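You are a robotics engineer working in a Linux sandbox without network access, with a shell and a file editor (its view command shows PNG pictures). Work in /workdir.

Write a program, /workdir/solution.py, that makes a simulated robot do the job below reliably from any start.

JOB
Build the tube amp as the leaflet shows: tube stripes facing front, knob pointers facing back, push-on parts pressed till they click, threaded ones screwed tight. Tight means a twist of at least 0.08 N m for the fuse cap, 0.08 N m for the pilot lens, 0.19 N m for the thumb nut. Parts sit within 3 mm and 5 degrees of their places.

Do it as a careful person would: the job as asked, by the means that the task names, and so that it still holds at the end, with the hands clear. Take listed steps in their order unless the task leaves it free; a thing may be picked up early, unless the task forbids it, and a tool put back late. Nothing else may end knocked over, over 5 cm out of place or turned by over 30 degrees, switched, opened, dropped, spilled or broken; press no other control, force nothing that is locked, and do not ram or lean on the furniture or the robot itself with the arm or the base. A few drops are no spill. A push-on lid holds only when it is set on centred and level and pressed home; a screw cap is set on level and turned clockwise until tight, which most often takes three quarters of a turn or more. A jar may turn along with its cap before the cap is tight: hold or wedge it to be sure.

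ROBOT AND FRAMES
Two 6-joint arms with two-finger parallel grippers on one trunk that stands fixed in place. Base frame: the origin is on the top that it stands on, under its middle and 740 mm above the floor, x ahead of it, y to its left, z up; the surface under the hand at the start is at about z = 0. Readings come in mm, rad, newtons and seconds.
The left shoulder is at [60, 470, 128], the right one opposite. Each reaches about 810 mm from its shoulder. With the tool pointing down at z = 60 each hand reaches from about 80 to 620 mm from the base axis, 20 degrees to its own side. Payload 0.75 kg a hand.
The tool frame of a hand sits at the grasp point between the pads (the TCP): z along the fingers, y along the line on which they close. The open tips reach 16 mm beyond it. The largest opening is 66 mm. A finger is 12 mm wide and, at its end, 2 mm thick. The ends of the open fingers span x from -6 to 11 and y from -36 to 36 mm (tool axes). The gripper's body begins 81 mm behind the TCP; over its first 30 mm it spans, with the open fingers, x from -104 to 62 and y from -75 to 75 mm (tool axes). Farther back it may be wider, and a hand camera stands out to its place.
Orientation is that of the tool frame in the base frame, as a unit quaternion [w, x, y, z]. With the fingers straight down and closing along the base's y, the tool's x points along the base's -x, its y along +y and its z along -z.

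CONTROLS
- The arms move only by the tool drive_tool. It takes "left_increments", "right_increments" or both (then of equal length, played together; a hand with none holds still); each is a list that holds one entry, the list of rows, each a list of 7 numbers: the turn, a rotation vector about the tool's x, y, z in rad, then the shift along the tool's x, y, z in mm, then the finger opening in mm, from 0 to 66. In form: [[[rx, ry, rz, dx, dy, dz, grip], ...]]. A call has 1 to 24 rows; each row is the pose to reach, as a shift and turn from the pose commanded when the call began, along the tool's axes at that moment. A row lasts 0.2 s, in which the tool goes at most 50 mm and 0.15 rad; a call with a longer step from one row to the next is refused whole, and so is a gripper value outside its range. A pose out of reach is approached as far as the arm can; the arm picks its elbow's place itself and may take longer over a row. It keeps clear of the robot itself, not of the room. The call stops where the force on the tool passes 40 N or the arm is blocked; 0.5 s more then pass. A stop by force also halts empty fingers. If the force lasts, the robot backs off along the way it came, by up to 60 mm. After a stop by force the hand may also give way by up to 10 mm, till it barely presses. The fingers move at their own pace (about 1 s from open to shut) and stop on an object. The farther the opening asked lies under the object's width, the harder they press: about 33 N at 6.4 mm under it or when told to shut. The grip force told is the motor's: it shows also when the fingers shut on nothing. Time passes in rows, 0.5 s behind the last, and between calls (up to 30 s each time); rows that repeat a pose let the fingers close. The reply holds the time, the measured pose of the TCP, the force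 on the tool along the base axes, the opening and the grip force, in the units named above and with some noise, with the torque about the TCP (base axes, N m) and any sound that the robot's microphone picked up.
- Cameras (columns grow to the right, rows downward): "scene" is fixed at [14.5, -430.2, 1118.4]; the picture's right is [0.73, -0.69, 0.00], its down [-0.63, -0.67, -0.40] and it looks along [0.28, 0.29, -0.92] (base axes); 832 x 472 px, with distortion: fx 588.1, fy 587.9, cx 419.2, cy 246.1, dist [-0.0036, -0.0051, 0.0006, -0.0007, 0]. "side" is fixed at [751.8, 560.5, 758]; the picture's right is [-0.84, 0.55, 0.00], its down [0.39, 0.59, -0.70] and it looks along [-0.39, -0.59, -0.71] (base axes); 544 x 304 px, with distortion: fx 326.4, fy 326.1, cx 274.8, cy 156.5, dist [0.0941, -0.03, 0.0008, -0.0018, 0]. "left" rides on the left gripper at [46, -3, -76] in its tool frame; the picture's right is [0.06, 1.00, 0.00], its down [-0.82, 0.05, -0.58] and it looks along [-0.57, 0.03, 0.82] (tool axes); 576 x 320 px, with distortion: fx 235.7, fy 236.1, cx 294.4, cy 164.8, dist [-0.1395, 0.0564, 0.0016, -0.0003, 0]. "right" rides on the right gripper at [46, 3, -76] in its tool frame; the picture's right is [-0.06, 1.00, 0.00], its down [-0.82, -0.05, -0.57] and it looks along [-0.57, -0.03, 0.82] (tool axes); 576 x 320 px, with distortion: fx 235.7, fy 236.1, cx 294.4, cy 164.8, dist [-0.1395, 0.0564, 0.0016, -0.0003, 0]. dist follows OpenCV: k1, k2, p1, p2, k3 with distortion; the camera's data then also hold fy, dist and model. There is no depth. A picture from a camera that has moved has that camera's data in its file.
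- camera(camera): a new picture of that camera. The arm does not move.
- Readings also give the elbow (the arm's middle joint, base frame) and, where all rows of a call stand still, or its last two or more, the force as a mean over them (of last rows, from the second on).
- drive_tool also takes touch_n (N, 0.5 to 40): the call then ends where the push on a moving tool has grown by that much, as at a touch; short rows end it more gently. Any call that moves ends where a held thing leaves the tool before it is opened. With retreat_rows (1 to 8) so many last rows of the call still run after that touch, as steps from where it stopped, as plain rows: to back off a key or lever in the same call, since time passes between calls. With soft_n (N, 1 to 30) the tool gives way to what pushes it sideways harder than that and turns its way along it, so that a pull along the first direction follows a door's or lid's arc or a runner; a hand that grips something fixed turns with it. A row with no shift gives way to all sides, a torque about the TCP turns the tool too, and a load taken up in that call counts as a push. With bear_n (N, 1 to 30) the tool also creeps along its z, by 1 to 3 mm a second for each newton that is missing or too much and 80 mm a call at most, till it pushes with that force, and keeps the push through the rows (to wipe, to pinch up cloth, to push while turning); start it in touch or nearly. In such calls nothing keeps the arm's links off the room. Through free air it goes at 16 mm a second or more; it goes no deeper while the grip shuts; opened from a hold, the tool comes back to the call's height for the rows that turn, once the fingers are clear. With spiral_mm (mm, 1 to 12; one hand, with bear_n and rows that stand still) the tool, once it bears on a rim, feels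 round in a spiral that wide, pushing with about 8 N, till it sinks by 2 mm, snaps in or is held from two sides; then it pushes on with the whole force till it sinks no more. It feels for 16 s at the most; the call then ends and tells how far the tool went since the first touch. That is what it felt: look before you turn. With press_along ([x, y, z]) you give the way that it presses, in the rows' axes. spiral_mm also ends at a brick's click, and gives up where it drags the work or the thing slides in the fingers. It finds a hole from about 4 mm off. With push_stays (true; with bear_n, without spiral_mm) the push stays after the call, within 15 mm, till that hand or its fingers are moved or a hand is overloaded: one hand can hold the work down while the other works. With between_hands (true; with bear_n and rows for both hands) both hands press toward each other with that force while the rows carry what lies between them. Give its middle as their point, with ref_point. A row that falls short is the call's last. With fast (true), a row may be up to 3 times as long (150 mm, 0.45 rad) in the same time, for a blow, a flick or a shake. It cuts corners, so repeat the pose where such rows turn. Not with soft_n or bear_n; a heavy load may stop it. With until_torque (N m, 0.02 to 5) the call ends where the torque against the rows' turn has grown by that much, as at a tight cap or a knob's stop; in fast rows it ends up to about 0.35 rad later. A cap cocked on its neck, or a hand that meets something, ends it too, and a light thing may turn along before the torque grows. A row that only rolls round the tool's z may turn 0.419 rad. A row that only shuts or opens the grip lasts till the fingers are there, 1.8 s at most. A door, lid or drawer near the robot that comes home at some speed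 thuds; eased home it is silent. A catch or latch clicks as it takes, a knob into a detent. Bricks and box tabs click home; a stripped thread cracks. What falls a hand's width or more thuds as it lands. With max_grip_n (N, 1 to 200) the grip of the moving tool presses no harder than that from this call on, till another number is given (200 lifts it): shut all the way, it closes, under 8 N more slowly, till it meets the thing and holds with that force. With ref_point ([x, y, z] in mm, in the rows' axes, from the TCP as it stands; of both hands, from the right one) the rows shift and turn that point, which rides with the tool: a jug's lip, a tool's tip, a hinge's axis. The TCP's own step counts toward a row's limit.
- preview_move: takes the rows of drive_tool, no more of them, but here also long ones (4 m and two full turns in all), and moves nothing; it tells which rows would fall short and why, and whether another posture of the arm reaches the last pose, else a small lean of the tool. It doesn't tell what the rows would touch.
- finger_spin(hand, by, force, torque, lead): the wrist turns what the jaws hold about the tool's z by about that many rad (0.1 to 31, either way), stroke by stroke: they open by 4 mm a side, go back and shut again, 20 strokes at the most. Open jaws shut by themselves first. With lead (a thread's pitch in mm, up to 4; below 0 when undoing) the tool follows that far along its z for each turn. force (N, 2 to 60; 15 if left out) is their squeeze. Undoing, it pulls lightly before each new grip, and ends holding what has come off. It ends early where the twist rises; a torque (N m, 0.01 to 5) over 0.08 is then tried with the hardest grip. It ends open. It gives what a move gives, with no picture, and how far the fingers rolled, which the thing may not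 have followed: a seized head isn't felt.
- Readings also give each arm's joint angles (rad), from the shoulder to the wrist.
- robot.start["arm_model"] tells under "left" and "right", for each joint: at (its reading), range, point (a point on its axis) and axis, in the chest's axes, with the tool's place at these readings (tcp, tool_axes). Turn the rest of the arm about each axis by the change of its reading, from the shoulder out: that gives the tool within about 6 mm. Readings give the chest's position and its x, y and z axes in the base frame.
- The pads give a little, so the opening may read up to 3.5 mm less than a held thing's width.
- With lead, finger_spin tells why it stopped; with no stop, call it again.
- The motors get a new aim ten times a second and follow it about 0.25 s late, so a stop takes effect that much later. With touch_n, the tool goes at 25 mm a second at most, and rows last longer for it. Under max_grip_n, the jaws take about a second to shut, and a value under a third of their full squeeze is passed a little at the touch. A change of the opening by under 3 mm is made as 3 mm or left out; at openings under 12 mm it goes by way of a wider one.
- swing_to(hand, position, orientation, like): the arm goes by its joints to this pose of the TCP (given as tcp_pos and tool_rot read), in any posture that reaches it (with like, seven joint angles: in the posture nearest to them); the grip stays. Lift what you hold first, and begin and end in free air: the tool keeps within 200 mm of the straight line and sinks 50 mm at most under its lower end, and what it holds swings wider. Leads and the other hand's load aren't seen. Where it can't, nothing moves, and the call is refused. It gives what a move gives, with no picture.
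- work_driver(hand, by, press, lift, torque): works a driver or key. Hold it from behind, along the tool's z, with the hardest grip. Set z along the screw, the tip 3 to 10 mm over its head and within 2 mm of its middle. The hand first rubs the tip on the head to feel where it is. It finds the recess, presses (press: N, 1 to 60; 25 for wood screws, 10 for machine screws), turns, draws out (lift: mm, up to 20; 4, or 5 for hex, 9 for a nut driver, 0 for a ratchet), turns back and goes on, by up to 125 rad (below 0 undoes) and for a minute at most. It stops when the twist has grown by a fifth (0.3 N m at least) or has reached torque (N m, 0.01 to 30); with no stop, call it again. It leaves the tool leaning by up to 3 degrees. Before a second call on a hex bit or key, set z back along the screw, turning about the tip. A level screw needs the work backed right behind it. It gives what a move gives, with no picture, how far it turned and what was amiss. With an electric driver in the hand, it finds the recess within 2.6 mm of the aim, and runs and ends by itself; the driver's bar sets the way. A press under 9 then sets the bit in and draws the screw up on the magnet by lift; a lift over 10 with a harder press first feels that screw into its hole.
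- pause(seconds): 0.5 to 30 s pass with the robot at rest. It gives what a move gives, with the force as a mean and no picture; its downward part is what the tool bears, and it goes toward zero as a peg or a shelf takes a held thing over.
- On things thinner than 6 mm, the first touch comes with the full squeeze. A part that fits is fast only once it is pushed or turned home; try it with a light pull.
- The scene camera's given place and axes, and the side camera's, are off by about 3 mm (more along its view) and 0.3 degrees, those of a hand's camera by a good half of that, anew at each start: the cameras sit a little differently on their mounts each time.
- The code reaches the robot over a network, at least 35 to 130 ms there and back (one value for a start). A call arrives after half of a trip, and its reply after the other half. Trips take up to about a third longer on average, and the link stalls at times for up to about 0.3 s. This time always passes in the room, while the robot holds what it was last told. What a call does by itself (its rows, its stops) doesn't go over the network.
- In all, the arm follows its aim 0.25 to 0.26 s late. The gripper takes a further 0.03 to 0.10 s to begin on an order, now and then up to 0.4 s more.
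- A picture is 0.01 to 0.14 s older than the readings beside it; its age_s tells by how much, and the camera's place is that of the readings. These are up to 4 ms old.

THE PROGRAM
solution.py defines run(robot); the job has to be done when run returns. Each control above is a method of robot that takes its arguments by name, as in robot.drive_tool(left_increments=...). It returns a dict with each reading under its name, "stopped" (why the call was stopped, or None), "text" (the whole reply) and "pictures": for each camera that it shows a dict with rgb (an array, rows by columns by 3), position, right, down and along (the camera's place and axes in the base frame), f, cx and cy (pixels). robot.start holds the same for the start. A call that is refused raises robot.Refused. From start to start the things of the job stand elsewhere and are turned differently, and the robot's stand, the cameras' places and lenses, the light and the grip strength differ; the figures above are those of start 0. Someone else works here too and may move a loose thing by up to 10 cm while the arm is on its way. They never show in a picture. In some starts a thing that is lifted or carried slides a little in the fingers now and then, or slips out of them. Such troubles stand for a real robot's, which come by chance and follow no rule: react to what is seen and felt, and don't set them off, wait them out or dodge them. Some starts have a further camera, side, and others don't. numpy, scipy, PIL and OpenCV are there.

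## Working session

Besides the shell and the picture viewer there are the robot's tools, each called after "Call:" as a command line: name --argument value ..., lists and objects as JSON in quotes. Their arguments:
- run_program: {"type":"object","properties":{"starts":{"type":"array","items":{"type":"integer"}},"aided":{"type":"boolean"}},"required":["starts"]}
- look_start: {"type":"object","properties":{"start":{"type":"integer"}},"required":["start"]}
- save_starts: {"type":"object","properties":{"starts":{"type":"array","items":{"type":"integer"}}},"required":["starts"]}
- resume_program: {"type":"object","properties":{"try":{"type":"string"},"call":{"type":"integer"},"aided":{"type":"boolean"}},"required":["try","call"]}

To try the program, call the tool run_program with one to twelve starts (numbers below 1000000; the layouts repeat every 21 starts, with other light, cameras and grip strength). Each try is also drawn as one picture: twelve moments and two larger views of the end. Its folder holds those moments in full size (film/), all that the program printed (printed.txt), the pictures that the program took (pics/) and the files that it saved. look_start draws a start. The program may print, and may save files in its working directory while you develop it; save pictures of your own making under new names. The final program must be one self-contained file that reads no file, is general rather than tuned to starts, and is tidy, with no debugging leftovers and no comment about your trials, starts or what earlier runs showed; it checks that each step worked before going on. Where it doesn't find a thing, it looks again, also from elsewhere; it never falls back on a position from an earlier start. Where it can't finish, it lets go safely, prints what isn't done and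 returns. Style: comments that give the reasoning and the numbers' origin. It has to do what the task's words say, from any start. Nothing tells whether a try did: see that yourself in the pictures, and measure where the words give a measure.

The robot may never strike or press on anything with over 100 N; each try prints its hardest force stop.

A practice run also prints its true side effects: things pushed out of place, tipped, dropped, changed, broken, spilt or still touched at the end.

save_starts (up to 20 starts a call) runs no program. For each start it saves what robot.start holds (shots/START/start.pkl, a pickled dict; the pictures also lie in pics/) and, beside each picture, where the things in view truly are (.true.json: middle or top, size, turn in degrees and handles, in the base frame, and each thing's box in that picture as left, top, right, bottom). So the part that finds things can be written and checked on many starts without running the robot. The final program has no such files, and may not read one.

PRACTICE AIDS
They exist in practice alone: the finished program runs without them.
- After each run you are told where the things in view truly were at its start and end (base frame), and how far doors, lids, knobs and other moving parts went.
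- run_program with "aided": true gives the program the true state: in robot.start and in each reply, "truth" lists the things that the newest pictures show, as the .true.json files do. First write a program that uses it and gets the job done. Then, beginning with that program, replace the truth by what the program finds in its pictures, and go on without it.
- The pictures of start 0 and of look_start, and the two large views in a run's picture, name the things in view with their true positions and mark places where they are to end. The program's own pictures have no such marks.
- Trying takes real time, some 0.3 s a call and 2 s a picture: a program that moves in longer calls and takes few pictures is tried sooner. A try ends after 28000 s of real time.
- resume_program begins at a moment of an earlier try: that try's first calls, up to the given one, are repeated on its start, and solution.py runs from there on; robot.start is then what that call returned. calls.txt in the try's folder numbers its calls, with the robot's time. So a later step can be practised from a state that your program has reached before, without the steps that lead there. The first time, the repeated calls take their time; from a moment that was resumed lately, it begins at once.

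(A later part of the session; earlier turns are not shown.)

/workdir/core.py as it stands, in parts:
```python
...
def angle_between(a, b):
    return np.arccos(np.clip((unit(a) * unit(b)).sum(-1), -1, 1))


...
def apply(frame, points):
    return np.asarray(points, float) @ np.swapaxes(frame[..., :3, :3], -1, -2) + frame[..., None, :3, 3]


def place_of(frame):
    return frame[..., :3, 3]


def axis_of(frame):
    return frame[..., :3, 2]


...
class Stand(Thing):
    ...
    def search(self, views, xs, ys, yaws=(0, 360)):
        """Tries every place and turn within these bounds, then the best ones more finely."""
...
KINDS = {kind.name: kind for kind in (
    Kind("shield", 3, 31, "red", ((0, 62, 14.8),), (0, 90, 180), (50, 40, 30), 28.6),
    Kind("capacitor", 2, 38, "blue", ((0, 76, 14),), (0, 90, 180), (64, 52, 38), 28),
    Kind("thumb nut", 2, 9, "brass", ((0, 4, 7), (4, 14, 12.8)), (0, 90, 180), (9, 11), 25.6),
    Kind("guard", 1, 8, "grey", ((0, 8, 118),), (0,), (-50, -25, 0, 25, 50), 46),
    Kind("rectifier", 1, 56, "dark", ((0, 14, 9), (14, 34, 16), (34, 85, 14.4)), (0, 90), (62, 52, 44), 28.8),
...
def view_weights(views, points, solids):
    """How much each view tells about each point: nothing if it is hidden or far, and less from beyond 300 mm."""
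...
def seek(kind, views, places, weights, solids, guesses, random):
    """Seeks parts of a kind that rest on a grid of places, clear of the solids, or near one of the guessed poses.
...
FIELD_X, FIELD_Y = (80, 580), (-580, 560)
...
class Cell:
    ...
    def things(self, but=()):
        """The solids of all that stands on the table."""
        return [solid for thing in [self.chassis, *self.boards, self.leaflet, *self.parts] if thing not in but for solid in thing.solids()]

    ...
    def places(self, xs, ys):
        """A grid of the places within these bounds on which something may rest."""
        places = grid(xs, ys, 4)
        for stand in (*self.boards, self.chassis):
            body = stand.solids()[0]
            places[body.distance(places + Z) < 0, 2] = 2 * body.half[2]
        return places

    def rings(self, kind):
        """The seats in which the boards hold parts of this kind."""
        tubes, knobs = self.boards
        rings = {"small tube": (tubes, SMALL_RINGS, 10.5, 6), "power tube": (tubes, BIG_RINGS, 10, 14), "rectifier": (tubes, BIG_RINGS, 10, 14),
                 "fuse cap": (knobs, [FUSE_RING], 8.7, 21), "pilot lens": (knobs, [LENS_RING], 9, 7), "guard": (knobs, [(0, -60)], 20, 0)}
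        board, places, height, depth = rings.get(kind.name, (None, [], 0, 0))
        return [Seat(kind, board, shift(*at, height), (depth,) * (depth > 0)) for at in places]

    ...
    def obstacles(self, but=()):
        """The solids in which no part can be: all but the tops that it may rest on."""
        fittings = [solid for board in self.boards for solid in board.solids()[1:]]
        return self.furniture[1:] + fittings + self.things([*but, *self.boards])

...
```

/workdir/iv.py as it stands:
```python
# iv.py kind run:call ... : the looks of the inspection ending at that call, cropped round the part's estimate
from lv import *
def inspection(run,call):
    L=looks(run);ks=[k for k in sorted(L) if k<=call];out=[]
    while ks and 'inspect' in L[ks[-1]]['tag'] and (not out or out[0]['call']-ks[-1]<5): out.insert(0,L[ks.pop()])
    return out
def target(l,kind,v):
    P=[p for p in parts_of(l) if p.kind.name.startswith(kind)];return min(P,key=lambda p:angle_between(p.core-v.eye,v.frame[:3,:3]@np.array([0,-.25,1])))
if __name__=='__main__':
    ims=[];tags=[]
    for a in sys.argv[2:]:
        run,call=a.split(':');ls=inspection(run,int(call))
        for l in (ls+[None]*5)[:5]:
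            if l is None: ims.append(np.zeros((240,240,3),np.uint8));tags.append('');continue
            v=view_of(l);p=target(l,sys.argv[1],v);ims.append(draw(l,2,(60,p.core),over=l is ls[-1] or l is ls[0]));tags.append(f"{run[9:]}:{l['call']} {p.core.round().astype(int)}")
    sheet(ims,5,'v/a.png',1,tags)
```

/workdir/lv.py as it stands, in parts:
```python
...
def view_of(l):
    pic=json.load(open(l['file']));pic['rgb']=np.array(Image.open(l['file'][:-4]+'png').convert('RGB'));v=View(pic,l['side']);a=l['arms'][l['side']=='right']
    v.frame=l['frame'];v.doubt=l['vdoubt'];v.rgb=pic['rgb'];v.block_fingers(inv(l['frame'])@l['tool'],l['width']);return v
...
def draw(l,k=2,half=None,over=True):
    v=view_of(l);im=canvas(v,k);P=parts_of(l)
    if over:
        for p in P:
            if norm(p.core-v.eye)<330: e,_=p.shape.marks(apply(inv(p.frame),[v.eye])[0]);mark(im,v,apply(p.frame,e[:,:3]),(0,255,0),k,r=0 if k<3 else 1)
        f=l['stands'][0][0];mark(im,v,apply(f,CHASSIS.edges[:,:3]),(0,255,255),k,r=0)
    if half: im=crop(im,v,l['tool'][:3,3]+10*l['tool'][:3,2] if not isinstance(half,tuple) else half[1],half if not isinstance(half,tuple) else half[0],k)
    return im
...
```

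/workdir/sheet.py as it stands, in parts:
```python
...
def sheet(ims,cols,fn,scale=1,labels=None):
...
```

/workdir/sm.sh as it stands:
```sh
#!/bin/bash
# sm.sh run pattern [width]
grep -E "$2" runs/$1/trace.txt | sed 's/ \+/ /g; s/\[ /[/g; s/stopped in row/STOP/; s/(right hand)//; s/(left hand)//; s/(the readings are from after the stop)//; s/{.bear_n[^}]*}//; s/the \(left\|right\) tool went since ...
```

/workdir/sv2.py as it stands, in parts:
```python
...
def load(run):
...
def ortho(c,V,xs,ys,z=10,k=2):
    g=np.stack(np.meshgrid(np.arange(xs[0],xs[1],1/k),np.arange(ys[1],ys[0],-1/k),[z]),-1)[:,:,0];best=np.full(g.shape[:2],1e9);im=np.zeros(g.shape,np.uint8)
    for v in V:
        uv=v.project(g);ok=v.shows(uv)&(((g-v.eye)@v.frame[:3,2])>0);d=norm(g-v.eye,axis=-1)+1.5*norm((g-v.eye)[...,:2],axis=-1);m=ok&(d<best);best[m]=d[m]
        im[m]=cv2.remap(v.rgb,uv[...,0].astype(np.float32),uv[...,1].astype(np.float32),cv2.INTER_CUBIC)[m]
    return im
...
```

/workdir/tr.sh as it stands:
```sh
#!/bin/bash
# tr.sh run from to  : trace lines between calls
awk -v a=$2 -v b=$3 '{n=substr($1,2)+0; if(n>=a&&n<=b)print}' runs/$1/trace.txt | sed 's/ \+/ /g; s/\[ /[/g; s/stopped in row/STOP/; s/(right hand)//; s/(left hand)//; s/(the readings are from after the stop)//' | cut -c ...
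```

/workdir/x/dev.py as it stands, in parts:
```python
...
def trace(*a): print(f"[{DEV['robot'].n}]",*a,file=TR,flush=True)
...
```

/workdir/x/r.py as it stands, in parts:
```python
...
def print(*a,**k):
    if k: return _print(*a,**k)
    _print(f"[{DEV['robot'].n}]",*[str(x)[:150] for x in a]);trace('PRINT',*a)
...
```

View /workdir/v/a.png

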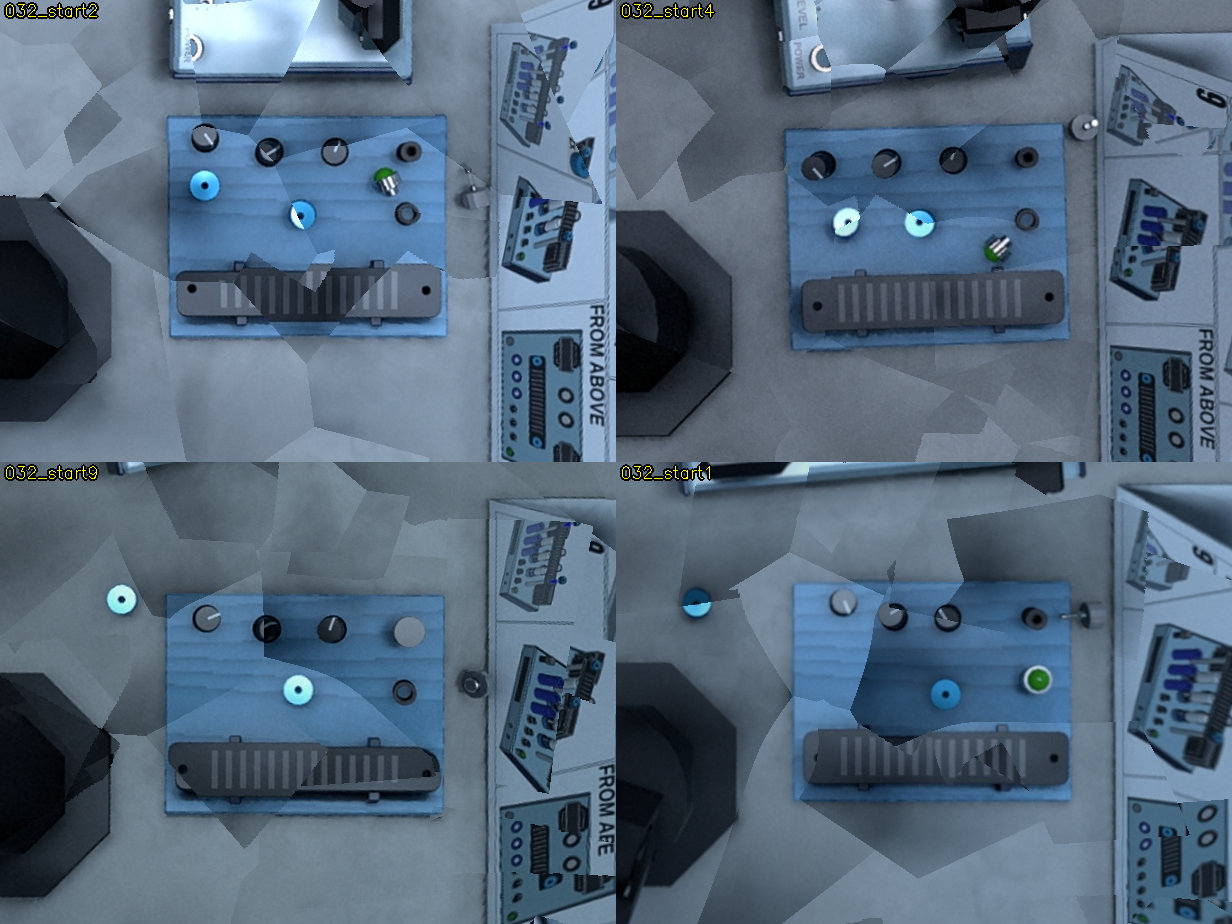

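```bash
cd /workdir && cat > t43.py <<'EOF'
from sv2 import *
import time
T={'032_start2':{'fuse cap':(490,-360),'pilot lens':(410,-343)},'032_start4':{'fuse cap':(486,-296),'pilot lens':(406,-405)},'032_start9':{'pilot lens':(490,-382),'fuse cap':(428,-332)},'032_start1':{'fuse cap':(492,-318),'pilot lens':(438,-376)}}
for r,t in T.items():
    c,V,P=load(r);c.parts=[p for p in P if p.kind.name not in t]
    for name,xy in t.items():
        k=KINDS[name];homes=[s.frame for s in c.rings(k)]
        for xs,ys in((FIELD_X,FIELD_Y),((xy[0]-10,xy[0]+10),(xy[1]-10,xy[1]+10))):
            t0=time.time();pl=c.places(xs,ys);w=view_weights(V,pl+15*Z,c.things());F=seek(k,V,pl,w,c.obstacles(),homes*(xs is FIELD_X),c.random)
            print(r[9:],name[:5],xy,f'{time.time()-t0:.0f}s w{w.sum(0).mean():.1f}',*[f"{s:.2f}{apply(f,[k.core*Z])[0].round().astype(int)}{np.degrees(angle_between(axis_of(f),Z)):.0f}" for s,f in F[:4 if xs is FIELD_X else 2]])
EOF
python3 t43.py; python3 - <<'EOF'
import sys;sys.path.insert(0,'/workdir')
import os;os.chdir('/workdir')
from sv2 import *
ims=[]
for r in('032_start2','032_start9','032_start4','032_start16'):
    c,V,P=load(r);ims.append(ortho(c,V,(0,800),(-750,750),z=0,k=.4)[...,::-1].copy())
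sheet(ims,4,'v/a.png',1)
EOF
```

```text
2 fuse  (490, -360) 12s w6.1 0.43[302 190  25]7 0.38[ 483 -359   21]13 0.37[ 487 -360    8]150 0.36[ 489 -360   11]92
2 fuse  (490, -360) 2s w5.2 0.38[ 483 -360   13]56 0.36[ 488 -359   12]149
2 pilot (410, -343) 7s w6.1 0.57[576 555   8]160 0.57[575 554  12]163 0.55[ 409 -342   19]80 0.54[577 556   9]149
2 pilot (410, -343) 1s w7.3 0.53[ 408 -341   19]71 0.52[ 409 -340   19]65
4 fuse  (486, -296) 12s w6.3 0.45[295 315  26]8 0.44[ 483 -296    8]174 0.37[ 488 -292   14]54 0.37[ 429 -326   33]9
4 fuse  (486, -296) 2s w4.4 0.46[ 482 -295    8]173 0.45[ 483 -297    8]172
4 pilot (406, -405) 7s w6.3 0.58[ 408 -406   15]172 0.57[ 407 -407   17]168 0.53[ 407 -409   17]155 0.53[ 404 -409   19]77
4 pilot (406, -405) 1s w6.7 0.58[ 407 -406   15]171 0.57[ 408 -407   17]167
9 pilot (490, -382) 9s w6.3 0.53[562 549  14]168 0.52[564 551  14]145 0.50[ 492 -383    6]151 0.47[564 550  12]154
9 pilot (490, -382) 1s w3.9 0.47[ 492 -381    2]166 0.47[ 490 -380   10]161
9 fuse  (428, -332) 9s w6.3 0.49[ 428 -330   40]8 0.47[ 428 -332   36]7 0.45[ 490 -383   10]148 0.45[ 487 -378    3]166
9 fuse  (428, -332) 1s w4.5 0.49[ 428 -331   39]9 0.22[ 437 -347   23]94
1 fuse  (492, -318) 10s w6.0 0.43[ 492 -319    9]89 0.38[ 381 -440   32]10 0.36[ 327 -437   33]9 0.36[ 397 -437   34]6
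1 fuse  (492, -318) 2s w4.1 0.43[ 492 -318   10]87 0.37[ 499 -319   -7]150
1 pilot (438, -376) 7s w6.0 0.76[ 438 -377   27]14 0.76[ 438 -377   26]8 0.72[ 438 -376   26]44 0.66[ 438 -375   25]26
1 pilot (438, -376) 1s w6.1 0.76[ 437 -377   27]15 0.71[ 437 -377   27]43
```

View /workdir/v/a.png

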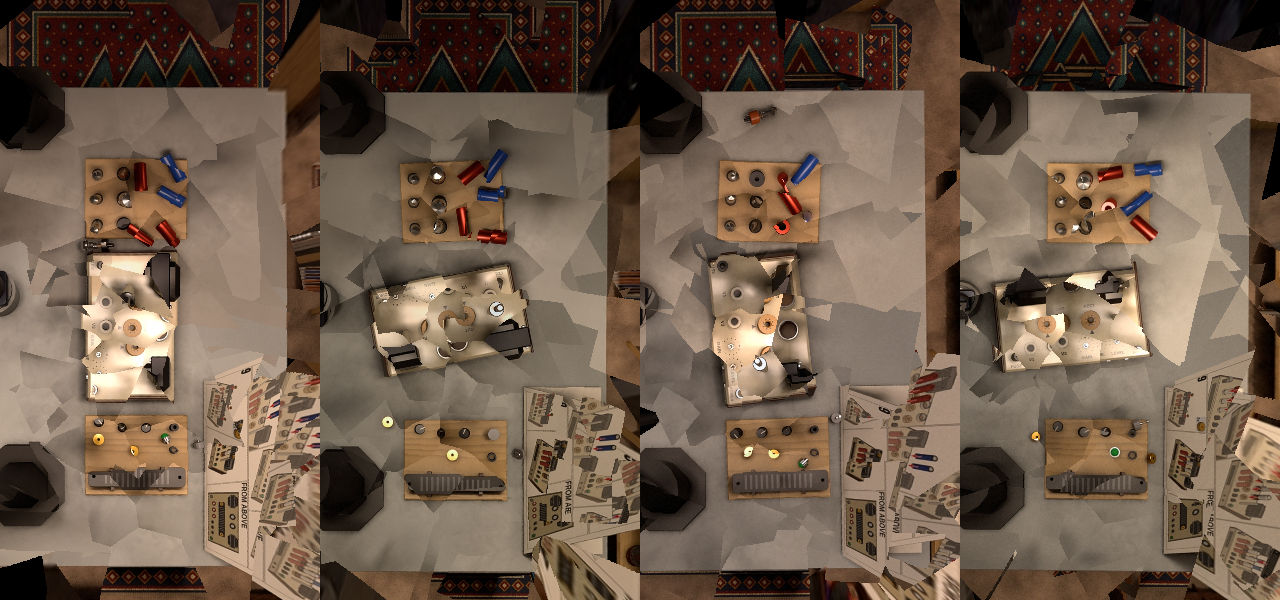

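```bash
cd /workdir; ./tr.sh 032_start15 528 562 215; echo; ./tr.sh 032_start16 748 775 215 | grep -v "travel\|  look"
```

```text
[528] l pick>move_to 4 t1165 p[65.2 308.6 84.6] w29.2 F[0.1 -0.2 -6.1] Tz0.02/0.10 
[529] l set_in>travel 18 t1169 p[-60.2 -58.3 187.3] w29.2 F[-7.1 15. -4. ] Tz-0.02/-0.10 
[530] look l 
[530] SIGHT True 0.94 moved [0.3 -0.4 -0.2 0.8 0.7 -0.3] TRUE-est [-0.2 -0.3 0.7] tilt 1/1
[531] l set_in>settle 3 t1170 p[-57. -57.9 163.2] w29.2 F[9. -20.2 3.4] Tz-0.01/-0.05 
[532] l set_in>settle 2 t1172 p[-56.3 -57.6 171.9] w29.2 F[2.3 -5.6 -3.6] Tz0.06/0.04 
[533] look l 
[533] SIGHT True 0.90 moved [-0.1 -0. -0. 0.1 -0. 0. ] TRUE-est [0.4 -0.8 -0. ] tilt 0/0
[534] l set_in>move_to 6 t1174 p[-56.7 -57.1 170.2] w29.2 F[8.1 -17. 3.5] Tz0.04/-0.11 
[535] l bring>set_in 10 t1176 p[-57.5 -56.1 164.1] w29.2 F[-5.8 14.1 -3.8] Tz-0.01/0.03 
[536] l set_in>move_to 14 t1180 p[-57.1 -58. 128.8] w29.2 F[2.7 -5.7 3.6] Tz0.02/-0.09 
[537] look l 
[537] SIGHT True 0.94 moved [0.1 -0.1 0.2 0.1 0.1 0. ] TRUE-est [0.2 -0.3 0.2] tilt 0/0
[538] l set_in>settle 2 t1181 p[-58. -58.4 128.3] w29.2 F[1.9 -4.7 1.9] Tz0.03/0.10 
[539] l set_in>move_to 7 t1183 p[-58. -59.2 124.9] w29.2 F[4.2 -8.6 9.5] Tz-0.01/-0.07 
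[540] l bring>set_in 6 t1185 p[-58.7 -59.3 124.5] w29.2 F[2.5 -8.6 9.8] Tz0.17/-0.18 
[541] l set_in>feel_for_hole 2 {'bear_n': 8, 'spiral_mm': 2, 'press_along': [0.51, -0.0, 0.86]} t1192 p[-55.9 -58.8 115.1] w29.2 F[1.2 -3.2 2.1] Tz0.02/-0.12 the left tool went since the first touch: [2.7, 0.6, -9.6
[542] l bring>set_in 4 t1193 p[-56. -58.4 115. ] w29.2 F[1.3 -3.2 -1. ] Tz0.00/0.09 
[542] SET_IN rel[2. -0.8 -1.1] tilt0.6 yaw0
[543] l push_on>press 7 t1195 p[-56.3 -58. 114.6] w29.2 F[1.3 -3.9 6.6] Tz-0.06/-0.03 
[544] l push_on>press 7 t1197 p[-56.5 -56.7 114.3] w29.2 F[-3. 3.7 8.3] Tz-0.03/0.18 
[545] l push_on>press 11 t1200 p[-56.3 -57.3 113.5] w29.2 F[-1. 1.8 24.5] Tz0.09/-0.15 
[546] l push_on>press 4 t1202 p[-55.9 -56.1 108.6] w29.2 F[-7.7 13.3 26.3] Tz-0.18/-0.01 
[547] l press>relax 8 t1204 p[-55.5 -57.5 109.2] w29.0 F[8. -13. 4.5] Tz-0.13/-0.10 
[547] PRESS False rel[1.8 0.4 -6.9] tilt0.2 yaw1
[548] l open_and_rise>set_fingers 1 t1205 p[-55.1 -57.1 109.2] w39.0 F[-0.2 1.6 -3.1] Tz-0.06/0.10 
[549] l open_and_rise>move_to 4 t1206 p[-54. -56.4 138.7] w39.0 F[0.1 0. -5.3] Tz-0.05/0.11 
[550] look l 
[550] SIGHT True 0.87 moved [0.3 -0. -0. 0.2 -0.2 1. ] rel[0.2 -0.2 1. ] tilt0.3 yaw1 TRUE-est [-0.2 -0.7 1. ] tilt 0/0
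[550] CHECK_SEATED 1.0 rel[0.2 -0.2 1. ] tilt0.3 yaw1 TRUE-est [-0.2 -0.7 1. ] tilt 0/0
[550] FILL TROUBLE the shield has not gone home
[550] PRINT Trouble: the shield has not gone home.
[551] l park>travel 20 t1211 p[127.6 433.7 284. ] w39.0 F[10.7 -1.2 4.3] Tz0.02/0.02 
[552] l park>travel 16 t1215 p[-97.9 626. 299.9] w39.0 F[5.9 2.4 4.4] Tz0.01/0.00 
[554] r look_from_best>travel 19 t1221 p[-46. -108.1 124.9] w31.8 F[1.4 0.1 4.3] Tz-0.09/0.22 
[555] look r tracked
[556] r look_from_best>travel 20 t1226 p[-56.7 -39.9 158. ] w31.8 F[1. 1.8 4.5] Tz-0.03/-0.01 
[557] r look_from_best>travel 1 t1227 p[-56.8 -40. 157. ] w31.8 F[0.9 1.4 4.6] Tz-0.03/-0.01 
[558] look r tracked
[559] r look_from_best>travel 16 t1232 p[-85.5 -80.2 152.2] w31.8 F[3.6 9.8 0.7] Tz0.06/-0.11 
[560] look r tracked
[560] INSPECT TROUBLE the shield is not where it seemed to be
[560] PRINT Trouble: the shield is not where it seemed to be.
[561] r park>travel 20 t1238 p[-95.7 -495.5 301.7] w31.8 F[1.7 0.5 -4.8] Tz0.01/0.01 

[748] r set_in>settle 2 t1670 p[-103.9 -59.8 146.9] w29.0 F[-0.9 -3.6 -1.2] Tz0.05/-0.10 
[749] r set_in>move_to 6 t1671 p[-102.9 -59.5 141.9] w29.0 F[0. 2.3 5.4] Tz-0.00/-0.05 
[750] r bring>set_in 3 t1672 p[-104. -61.7 136.8] w29.0 F[-0.6 -7.4 -2.3] Tz-0.01/0.07 
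[751] r set_in>move_to 13 t1676 p[-104.4 -59.6 101.9] w29.0 F[-1. 2.4 4.7] Tz0.00/-0.06 
[752] look r 
[752] SIGHT True 0.96 moved [-0.3 0.6 -0.3 -0.3 -0.1 0. ] TRUE-est [-0.3 -0.5 -0.2] tilt 1/1
[753] r set_in>settle 2 t1677 p[-103.2 -60.5 100.1] w29.0 F[2.5 9.3 -0.6] Tz0.07/-0.11 
[754] r set_in>move_to 5 t1678 p[-102.1 -59.1 99.3] w29.0 F[1. -0.7 16.3] Tz-0.01/-0.04 
[755] r bring>set_in 3 t1680 p[-103.2 -59.8 92.5] w29.0 F[1.2 -0.4 3.1] Tz0.01/0.02 
[756] r bring>set_in 3 t1681 p[-103.4 -59.4 92.2] w29.0 F[2.5 7.5 11. ] Tz0.04/-0.08 
[756] SET_IN rel[0.2 0.9 1.9] tilt0.5 yaw100
[757] r push_on>press 11 t1684 p[-104.2 -59.7 91.6] w29.0 F[0.6 -4.1 23.4] Tz0.02/0.07 
[758] r push_on>press 4 t1685 p[-105.1 -60.2 87.5] w29.0 F[1. -5.6 22.3] Tz-0.09/0.15 
[759] r push_on>press 5 t1686 p[-105.1 -60.3 87.3] w29.0 F[1.5 5.5 22.2] Tz0.05/-0.06 
[760] r push_on>press 4 t1688 p[-105. -60.7 87.1] w29.0 F[2.7 8.3 26.7] Tz-0.05/0.00 
[761] r push_on>press 4 t1689 p[-106.5 -61.7 80.6] w29.0 F[4.3 8.7 25.9] Tz-0.07/0.04 
[762] r press>relax 2 t1690 p[-106.7 -61.6 80.5] w28.7 F[-0.7 0.4 6.3] Tz-0.00/-0.04 
[762] PRESS False rel[-3.8 -2.1 -9.8] tilt1.7 yaw100
[763] r open_and_rise>set_fingers 1 t1692 p[-106.1 -61.5 80.8] w38.8 F[0.6 -1.2 0.5] Tz0.03/-0.01 
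[764] r open_and_rise>move_to 7 t1694 p[-108.7 -63.4 131.6] w38.8 F[0.3 -1.1 -7.1] Tz-0.01/0.05 
[765] look r tracked
[765] SIGHT True 0.88 moved [-0.2 0.2 0. 0.1 -0. 0.8] rel[0.1 -0. 0.8] tilt0.3 yaw100 TRUE-est [-1.1 0.1 1.2] tilt 0/0
[765] CHECK_SEATED 0.8 rel[0.1 -0. 0.8] tilt0.3 yaw100 TRUE-est [-1.1 0.1 1.2] tilt 0/0
[765] FILL TROUBLE the shield has not gone home
[765] PRINT Trouble: the shield has not gone home.
[770] look r tracked
[772] look r tracked
[774] look r tracked
[774] INSPECT TROUBLE the shield is not where it seemed to be
[774] PRINT Trouble: the shield is not where it seemed to be.
```

```bash
cd /workdir && ./tr.sh 032_start1 800 835 200 | grep -v "travel"; for r in 1 3 6 15 16; do echo $r $(grep -E "PRESS|SEAT " runs/032_start$r/trace.txt | awk '/SEAT/{k=$4}/PRESS/{print k":"$3}' | tr '\n' ' '); done
```

```text
[800] l grip>set_fingers 1 t1669 p[-46.2 -394.1 80.2] w27.3 F[-3.4 2.2 4.9] Tz0.06/-0.06 
[801] l pick>move_to 5 t1671 p[-46.5 -393.1 107.9] w27.3 F[-1.3 -0.6 -6.4] Tz0.02/-0.15 
[804] look l tracked
[804] SIGHT True 0.74 moved [-1.6 0.2 0. -0. -1.8 0.3] TRUE-est [-0.3 1.5 1. ] tilt 1/1 yaw -40
[805] l set_in>settle 2 t1681 p[56.4 -2.4 141.2] w27.2 F[-3.5 11.1 -3.3] Tz0.00/0.01 
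[806] l set_in>settle 2 t1682 p[58.3 -2.2 141.4] w27.2 F[0.8 -3.4 -3.5] Tz0.03/0.06 
[807] l set_in>settle 2 t1683 p[56.9 -3. 142.5] w27.2 F[1.3 -5.3 -2.3] Tz0.04/-0.06 
[808] l set_in>settle 2 t1684 p[56.9 -2.4 143.5] w27.2 F[5.6 -14.5 0.8] Tz-0.02/-0.03 
[809] look l tracked
[809] SIGHT True 0.69 moved [-0.1 -0. 0.7 0.1 -0. 0.2] TRUE-est [-0.6 1.3 0.9] tilt 1/0 yaw -41
[810] l set_in>settle 2 t1685 p[58.7 -2.8 145.2] w27.2 F[-3.3 10.2 -3.6] Tz0.04/0.05 
[811] l set_in>move_to 7 t1687 p[57.7 -1.3 141.4] w27.2 F[-0.1 -0.5 3.1] Tz0.01/-0.04 
[812] l bring>set_in 3 t1688 p[58.2 -1.4 138.6] w27.2 F[2.2 -7. 5.9] Tz-0.03/-0.02 
[813] l set_in>move_to 5 t1690 p[59. -1.3 129.7] w27.2 F[2.4 -6.1 4.2] Tz0.05/-0.03 
[814] l bring>set_in 6 t1692 p[58.5 -1.2 127.5] w27.2 F[-3.2 5.2 4.8] Tz-0.05/0.09 
[814] SET_IN rel[0.9 1.5 0.1] tilt0.2 yaw0
[815] l push_on>press 7 t1694 p[58.7 -2.7 126.8] w27.2 F[4.9 -18.3 16.7] Tz0.02/-0.09 
[816] l push_on>press 11 t1696 p[58.9 -3.1 126.8] w27.2 F[-3.4 4.8 23.3] Tz-0.09/-0.02 
[817] l push_on>press 7 t1698 p[58.9 -2.9 126.6] w27.2 F[-4.6 8.3 28.2] Tz-0.03/-0.03 
[818] l push_on>press 4 t1700 p[58.9 -2.7 126.5] w27.2 F[-5.3 9. 32.5] Tz-0.10/0.09 
[819] l push_on>press 4 t1701 p[58.3 -2.8 122.9] w27.2 F[-1.7 2.9 -1.1] Tz0.05/0.01 STOP 4 : the force on the tool passed its limit at 40 N 
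[820] l press>relax 1 t1702 p[58.4 -2.1 124.7] w27.2 F[2.4 -6.2 0.3] Tz-0.08/-0.03 
[820] PRESS False rel[0.6 0.2 -2.7] tilt0.2 yaw-0
[821] l open_and_rise>set_fingers 1 t1703 p[58. -2.1 124.9] w39.2 F[-0.1 -3.4 -0.8] Tz-0.02/0.06 
[822] l open_and_rise>move_to 6 t1705 p[57. -1.8 169.3] w39.2 F[1.3 -1.4 -5.4] Tz-0.01/0.03 
[823] look l tracked
[823] SIGHT True 0.73 moved [0.6 -0.2 0.2 0.1 0.1 -0.2] rel[-0.1 -0.1 -0.2] tilt0.6 yaw0 TRUE-est [-0.3 1.4 0.7] tilt 0/1 yaw -40
[823] CHECK_SEATED -0.2 rel[-0.1 -0.1 -0.2] tilt0.6 yaw0 TRUE-est [-0.3 1.4 0.7] tilt 0/1 yaw -40
[823] FILL TROUBLE the rectifier has not gone home
[823] PRINT Trouble: the rectifier has not gone home.
[829] look r tracked
[831] look r tracked
[833] look r 
[833] INSPECT TROUBLE the rectifier is not where it seemed to be
[833] PRINT Trouble: the rectifier is not where it seemed to be.
1 knob:True knob:True knob:True small:True shield:True shield:True shield:True capacitor:True capacitor:True power:True power:True rectifier:False
3 knob:True knob:True knob:True small:True small:True small:True shield:True shield:True shield:True capacitor:True capacitor:True power:True power:True rectifier:True
6 knob:True knob:True small:True small:True shield:True shield:True shield:True capacitor:True capacitor:True power:True power:True rectifier:True
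15 knob:True knob:True knob:True small:True small:True shield:True shield:False
16 knob:True knob:True knob:True small:True small:True small:True shield:False
```

```bash
cd /workdir && cat > t44.py <<'EOF'
import re,sys,glob
for r in sys.argv[1:]:
    out=[];yaws=[];k=None;lv=0
    for l in open(f'runs/{r}/trace.txt'):
        if ' SEAT ' in l: k=l.split()[3][:4];lv=0
        if '>press ' in l or '>press_top ' in l: lv+=1
        if 'snap' in l: m=re.search(r'F\[([^]]*)\]',l);out.append(f"{k}:{'L%d'%lv if 'press' in l.split('{')[0] else l.split()[2].split('>')[-1][:4]}/{float(m.group(1).split()[2]) if m else 0:.0f}")
        if 'CHECK_SEATED' in l and 'yaw' in l.split('TRUE')[-1] and k!='guar' and 'TRUE' in l: yaws.append(k+':'+re.search(r'yaw(-?\d+)',l).group(1)+'/'+l.split()[-1])
    print(r,*out);print('   est yaw/true-est',*yaws)
EOF
python3 t44.py 032_start{1,3,6,15,16}; ./sm.sh 032_start3 "SEAT |SIGHT|SET_IN|PRESS|CHECK_S|INSPECT" 150 | awk '/SEAT 2/,/SEAT 5/'
```

```text
032_start1 knob:L1/14 knob:L3/29 knob:L2/18 smal:set_/10 smal:feel/0 smal:L1/11 shie:L2/28 shie:L3/24 shie:L1/18 capa:L1/18 capa:L1/14 powe:L2/20 powe:L1/14 rect:set_/8
   est yaw/true-est knob:-0/-1 knob:-0/-2 knob:-0/0 powe:-0/-1 powe:-0/-1 rect:0/-40 rect:-0/0
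032_start3 knob:L1/19 knob:L4/32 knob:L2/22 smal:L1/18 smal:L1/18 smal:L1/13 shie:L3/27 shie:L1/19 shie:L3/25 capa:L5/36 capa:L1/26 powe:L3/-6 powe:L1/16 rect:L2/25
   est yaw/true-est knob:-1/-1 knob:1/1 knob:1/2 powe:0/-0 powe:-0/-1 rect:-0/0
032_start6 knob:L1/19 knob:set_/13 knob:L1/26 smal:set_/17 smal:L1/17 smal:L2/25 shie:L1/17 shie:L1/19 shie:L2/19 capa:L2/23 capa:L1/9 powe:L3/21 powe:L1/15 rect:L2/23
   est yaw/true-est knob:1/0 knob:0/2 knob:-1/-1 powe:0/-1 powe:0/-3 rect:-0/0
032_start15 knob:L3/33 knob:L1/20 knob:L2/26 smal:L2/18 smal:sett/2 smal:L1/20 shie:L1/13 shie:move/4
   est yaw/true-est knob:0/-0 knob:1/1 knob:1/1
032_start16 knob:L3/23 knob:L2/28 knob:L1/31 smal:L1/20 smal:L2/17 smal:L1/20 shie:sett/32 shie:set_/32
   est yaw/true-est knob:2/-0 knob:1/1 knob:1/-2
[456] SEAT 2 knob
[463] INSPECT knob@[348. -341. 19.] ax[-0. 0. 100.] [200.0, 71.0, 44.0, [93.0, 87.0], 81.0] TRUE-est [0.2 -0.1 0.1] tilt 0/0 yaw 0
[466] SIGHT True 0.91 moved [-1.5 0.1 -0.2 0.5 -0.3 0. ] TRUE-est [-0.4 0. 0.1] tilt 0/1 yaw 0
[472] SIGHT True 0.88 moved [-0.4 0. 1. 0.7 -0.5 -0.1] TRUE-est [1. 0.2 0.1] tilt 0/0 yaw -1
[474] SIGHT True 0.91 moved [-0.3 0. -0.2 0.3 -0.2 -0.2] TRUE-est [0.5 -0.1 0.8] tilt 0/0 yaw -2
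[477] SET_IN rel[-0.8 0.2 0.7] tilt0.2 yaw0
[479] PRESS True rel[-1.3 0. -0.4] tilt0.2 yaw0
[482] SIGHT True 0.80 moved [-0.2 -0. -0.8 0.1 0. -0.5] rel[-0.1 -0.1 -0.5] tilt0.2 yaw-1 TRUE-est [0.3 0.6 0.5] tilt 0/0 yaw -1
[482] CHECK_SEATED -0.5 rel[-0.1 -0.1 -0.5] tilt0.2 yaw-1 TRUE-est [0.3 0.6 0.5] tilt 0/0 yaw -1
[482] SEAT 3 knob
[487] INSPECT knob@[260. -340. 19.] ax[0. 0. 100.] [200.0, 70.0, 40.0, [88.0, 89.0], 81.0] TRUE-est [0.3 0.2 0.4] tilt 0/0 yaw -2
[490] SIGHT True 0.84 moved [0.5 -0.4 -0.2 -0.1 0.2 0.1] TRUE-est [0.5 0.1 0.2] tilt 0/1 yaw -2
[497] SIGHT True 0.87 moved [-0.3 0.5 -2.2 0.4 -0.5 -0.4] TRUE-est [1. -0.1 0.8] tilt 0/1 yaw 1
[499] SIGHT True 0.93 moved [-0. -0.1 -0.3 0.1 -0.2 -0.2] TRUE-est [0.7 0.1 0.8] tilt 1/0 yaw 1
[504] SET_IN rel[-0.6 0.6 0.5] tilt0.1 yaw0
[509] PRESS True rel[-0.8 1.2 -2.1] tilt0.3 yaw-0
[512] SIGHT True 0.87 moved [-0.2 0.2 1. 0. -0.1 -0.3] rel[-0. 0.1 -0.3] tilt0.3 yaw1 TRUE-est [0.1 0.6 0.3] tilt 0/0 yaw 1
[512] CHECK_SEATED -0.3 rel[-0. 0.1 -0.3] tilt0.3 yaw1 TRUE-est [0.1 0.6 0.3] tilt 0/0 yaw 1
[512] SEAT 4 knob
[517] INSPECT knob@[301. -330. 19.] ax[0. -0. 100.] [200.0, 68.0, 55.0, [89.0, 88.0], 79.0] TRUE-est [0.2 0.4 0.1] tilt 0/0 yaw -0
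[522] SIGHT True 0.83 moved [-1. 0.5 -1. 0.1 -0.1 0. ] TRUE-est [0. 0.3 0.1] tilt 0/1 yaw 1
[530] SIGHT True 0.89 moved [1. 0.6 -2.7 -0.8 0.1 -0.1] TRUE-est [-0.1 0.6 0.4] tilt 0/2 yaw 3
[532] SIGHT True 0.94 moved [0.3 0.1 -0. -0.3 -0.1 -0.1] TRUE-est [0.8 -0.1 0.9] tilt 2/0 yaw 3
[536] SET_IN rel[-0.1 1. 0.7] tilt0.3 yaw-0
[539] PRESS True rel[0. 1.5 -0.9] tilt0.4 yaw-0
[542] SIGHT True 0.83 moved [0.5 0.2 1.2 0. -0. -0.2] rel[-0. 0. -0.2] tilt0.5 yaw1 TRUE-est [0.7 0.5 0.2] tilt 0/1 yaw 2
[542] CHECK_SEATED -0.2 rel[-0. 0. -0.2] tilt0.5 yaw1 TRUE-est [0.7 0.5 0.2] tilt 0/1 yaw 2
[542] SEAT 5 small tube
```

```bash
cd /workdir && ./tr.sh 032_start16 126 203 185 | grep -v "travel\|  look\|look [lr]\|settle"; ./sm.sh 032_start1 "INSPECT rect|PLAN rect" 200
```

```text
[126] FIND_PARTS missing []
[126] SEAT 0 fuse cap
[131] INSPECT fuse cap@[441. -311. 21.] ax[-95. -32. 0.] [200.0, 55.0, 40.0, [78.0, 73.0], 100.0] 
[131] PLAN_PUSH fuse cap@[441. -311. 21.] ax[-95. -32. 0.] right tilt 25 at [417.9 -310.2 32.2] push [19.9 6.7 0. ]
[134] r push_free>move_to 9 t362 p[120.8 -276.6 33.8] w0.0 F[1.5 3.3 4.6] Tz0.02/-0.12 
[135] r push_free>move_to 8 t365 p[137.4 -271.4 30.9] w0.0 F[-8.7 -6.4 0.2] Tz-0.07/0.15 
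[136] r push_free>move_to 1 t366 p[137.3 -273. 30.6] w0.0 F[9.6 6.5 -3.5] Tz-0.03/-0.04 
[137] r push_free>move_to 6 t367 p[136.1 -273.4 89.6] w0.0 F[-0.9 -0.5 -6.9] Tz-0.04/0.15 
[141] INSPECT fuse cap@[449. -311. 18.] ax[-98. 21. -0.] [200.0, 50.0, 37.0, [88.0, 64.0], 100.0] 
[141] PLAN_PUSH fuse cap@[449. -311. 18.] ax[-98. 21. -0.] right tilt 20 at [429.3 -305.9 32.5] push [20.5 -4.4 0. ]
[143] r push_free>move_to 9 t382 p[131.5 -273.3 35. ] w0.0 F[2.1 2.3 5. ] Tz0.04/-0.13 
[145] r push_free>move_to 8 t385 p[150.1 -279.7 31.9] w0.0 F[-9. -5.2 0.1] Tz-0.02/0.10 
[146] r push_free>move_to 2 t386 p[147.8 -277.5 30.9] w0.0 F[11.6 5.6 -2.5] Tz0.06/-0.09 
[147] r push_free>move_to 6 t388 p[146.1 -277. 88.5] w0.0 F[-1.2 -1.1 -6.5] Tz-0.01/0.09 
[155] INSPECT fuse cap@[462. -314. 20.] ax[-97. 24. 0.] [300.0, 47.0, 38.0, [90.0, 75.0, 92.0], 100.0] 
[155] PLAN fuse cap right cost 3.9 tilt 31/60 at [-2.1 -0.6 29.2] to [430.1 -329.6 8.3] stroke 0.0
[158] SIGHT True 0.80 moved [0. 0.3 -0.3 -0.2 -0. 0.1] 
[159] r grip>move_to 1 t414 p[156.2 -280. 53.3] w33.9 F[1.5 1. 3.8] Tz0.04/-0.14 
[160] r grip>move_to 5 t416 p[157.5 -280. 27.2] w33.9 F[-1.7 0.1 2.6] Tz-0.08/0.13 
[161] r grip>set_fingers 1 t416 p[157.6 -280.4 26.6] w23.1 F[3. 1.7 2.5] Tz0.01/-0.10 
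[162] r pick>move_to 4 t418 p[155.6 -281.9 42.5] w23.1 F[-0.5 -0.5 -6.8] Tz-0.04/0.16 
[165] SIGHT True 0.83 moved [-0.6 0.4 0.1 -0.4 -0.5 0.4] 
[167] SIGHT True 0.90 moved [-0.7 0.3 0.3 0. -0.1 0.2] 
[169] r set_in>move_to 6 t429 p[126.5 -300.9 65.7] w23.1 F[0.1 -2.8 12.6] Tz0.02/-0.04 
[170] r bring>set_in 4 t431 p[121.7 -301.1 50.6] w23.1 F[0.8 0.9 2.1] Tz0.01/0.05 
[171] r set_in>move_to 5 t432 p[124.1 -300.4 44.5] w23.1 F[-4. -1.6 17.7] Tz0.06/-0.07 
[172] r bring>set_in 4 t434 p[124.4 -300.5 44.4] w23.1 F[-16.5 -2.1 27.5] Tz0.26/-0.24 
[173] r set_in>feel_for_hole 2 {'bear_n': 8, 'spiral_mm': 2, 'press_along': [0.88, -0.0, 0.47]} t450 p[123.1 -300.4 44.4] w23.1 F[-4.2 -1.6 12.2] Tz0.08/-0.06 the right tool went since 
[174] r set_in>relax 1 t451 p[123.7 -299.8 44.2] w23.1 F[-3.1 -4.7 9.3] Tz0.09/0.20 
[175] r set_in>move_to 6 t453 p[121. -300.4 57.8] w23.1 F[-1.7 -1. -8.1] Tz0.04/0.08 
[177] SIGHT True 0.89 moved [-0.6 0.3 0.3 -0. -0. 0.2] 
[180] r set_in>move_to 6 t458 p[125.8 -300.3 66.1] w23.1 F[-0.1 0.5 11.9] Tz-0.00/-0.04 
[181] r bring>set_in 6 t460 p[126.3 -300.4 66. ] w23.1 F[-3.7 -0.4 22. ] Tz0.03/-0.07 
[182] r set_in>feel_for_hole 2 {'bear_n': 8, 'spiral_mm': 3, 'press_along': [0.89, -0.0, 0.45]} t472 p[118.2 -298.2 44.5] w23.1 F[2.4 -0.4 -0.1] Tz-0.01/-0.03 the right tool went since 
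[183] r set_in>move_to 4 t474 p[125.2 -300.2 44.1] w23.1 F[-10.5 2.1 4.8] Tz0.10/-0.15 
[184] r bring>set_in 4 t475 p[125.9 -300.2 44. ] w23.1 F[-11.7 -0.9 12.7] Tz0.19/0.04 
[185] r set_in>feel_for_hole 2 {'bear_n': 8, 'spiral_mm': 3, 'press_along': [0.89, -0.0, 0.46]} t492 p[123.2 -302.3 43.5] w23.1 F[0.8 0.1 12.3] Tz0.05/0.21 the right tool went since the
[186] r set_in>relax 1 t493 p[123.3 -302.4 43.5] w23.1 F[0.6 3.8 3.8] Tz0.15/0.02 
[187] r set_in>move_to 7 t495 p[121.1 -305.1 58.2] w23.1 F[3.4 1. -8.4] Tz0.02/0.05 
[190] SIGHT True 0.74 moved [-0.4 0.4 0. -0.3 -0.2 0.3] 
[194] r set_in>move_to 6 t502 p[125.1 -300.7 65.6] w23.1 F[-3.2 -1.9 16. ] Tz0.03/-0.04 
[195] r bring>set_in 4 t503 p[125.3 -300.7 65.5] w23.1 F[-9. -0.8 21.1] Tz0.02/0.12 
[196] r set_in>feel_for_hole 2 {'bear_n': 8, 'spiral_mm': 4, 'press_along': [0.9, -0.0, 0.44]} t516 p[116.1 -296.4 44.3] w23.1 F[-0.7 -1.1 2.3] Tz0.00/-0.03 the right tool went since th
[197] r set_in>move_to 5 t517 p[123.6 -300.8 44.6] w23.1 F[-9.6 0.5 4.3] Tz-0.05/-0.04 
[198] r bring>set_in 6 t519 p[124.8 -301.1 43.7] w23.1 F[-12.4 -1.7 14.9] Tz0.02/0.11 
[199] r set_in>feel_for_hole 2 {'bear_n': 8, 'spiral_mm': 4, 'press_along': [0.9, -0.01, 0.44]} t536 p[125.4 -301.1 43.5] w23.1 F[-7.9 7.3 13.7] Tz0.12/-0.13 the right tool went since t
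[200] r set_in>relax 1 t536 p[126.2 -301.6 43.5] w23.1 F[-7.1 1.9 8.6] Tz-0.01/0.20 
[201] r set_in>move_to 6 t538 p[125.6 -306.4 57.5] w23.1 F[-1.7 0.7 -7.8] Tz0.06/0.03 
[201] SET_IN TROUBLE the fuse cap does not go into its place
[201] FILL TROUBLE the fuse cap does not go into its place
[201] PRINT Trouble: the fuse cap does not go into its place.
[202] r empty_hands>relax 1 t539 p[126.5 -307.6 58.6] w23.1 F[1.6 1.7 -0.6] Tz0.02/-0.18 
[203] r empty_hands>move_to 3 t540 p[125.5 -307.4 72.1] w23.1 F[-1.4 0.9 -7.8] Tz0.03/0.06 
[794] INSPECT rectifier@[305. 316. 66.] ax[-0. -0. 100.] [200.0, 56.0, 0.0, [75.0, 80.0], 45.0] TRUE-est [0.2 1.4 -0.3] tilt 0/0 yaw -46
[794] PLAN rectifier left cost 0.7 tilt 30/30 at [-0.2 -1.2 64.2] to seat stroke 0.2
[874] INSPECT rectifier@[233. -87. 113.] ax[-0. -0. 100.] [500.0, 42.0, 0.0, [72.0, 61.0, 61.0, 68.0, 54.0], 0.0] TRUE-est [-1. 1. 0.7] tilt 0/0 yaw 144
[874] PLAN rectifier left cost 5.0 tilt 30/30 at [-1.2 0.2 64.2] to [299.9 190.3 7.8] stroke 0.0
[912] INSPECT rectifier@[298. 192. 65.] ax[0. 0. 100.] [500.0, 64.0, 0.0, [85.0, 81.0, 82.0, 82.0, 81.0], 15.0] TRUE-est [-1. 1.3 0.8] tilt 0/0 yaw -40
[912] PLAN rectifier left cost 4.5 tilt 0/0 at [-0. -0. 49.5] to [300.8 255.1 7.9] stroke 0.0
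[936] INSPECT rectifier@[303. 255. 66.] ax[0. 0. 100.] [200.0, 56.0, 0.0, [76.0, 80.0], 61.0] TRUE-est [-0.9 0.5 -0.6] tilt 0/0 yaw -1
[936] PLAN rectifier left cost 1.3 tilt 30/30 at [1.2 -0.2 64.2] to seat stroke 0.2
```

```bash
cd /workdir && grep -h -E "INSPECT (rect|power)" runs/0{27,28,29,32}*/trace.txt | sed -E 's/.*INSPECT (.{5}).* \[([0-9]+)\.0, ([0-9]+)\.0, .*\], ([0-9-]+)\.0\].*tilt ([0-9]+)\/.*yaw (.*)/\1:v\2,s\3,m\4,t\5,e\6/' | tr '\n' ' ' | cut -c1-1500; python3 - <<'EOF'
import sys;sys.path.insert(0,'/workdir')
import os;os.chdir('/workdir')
from iv import *
ims=[];tags=[]
for call in(794,912,936):
  ls=inspection('032_start1',call)
  for l in ls:
    v=view_of(l);p=target(l,'rect',v);ims.append(draw(l,3,(40,place_of(p.frame)+25*axis_of(p.frame)),over=False));tags.append(str(l['call']))
sheet(ims,5,'v/a.png',1,tags)
EOF
```

```text
power:v200,s47,m71,t0,e-0 recti:v83,s80,m72,t0,e0 power:v87,s87,m72,t0,e-0 power:v200,s62,m72,t0,e-1 recti:v200,s56,m45,t0,e-46 recti:v72,s61,m0,t0,e144 recti:v85,s81,m15,t0,e-40 recti:v200,s56,m61,t0,e-1 power:v70,s79,m70,t0,e0 power:v200,s60,m61,t0,e-3 recti:v75,s71,m67,t0,e1 power:v82,s82,m70,t0,e-1 power:v200,s58,m71,t0,e1 recti:v200,s57,m43,t0,e1 
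```

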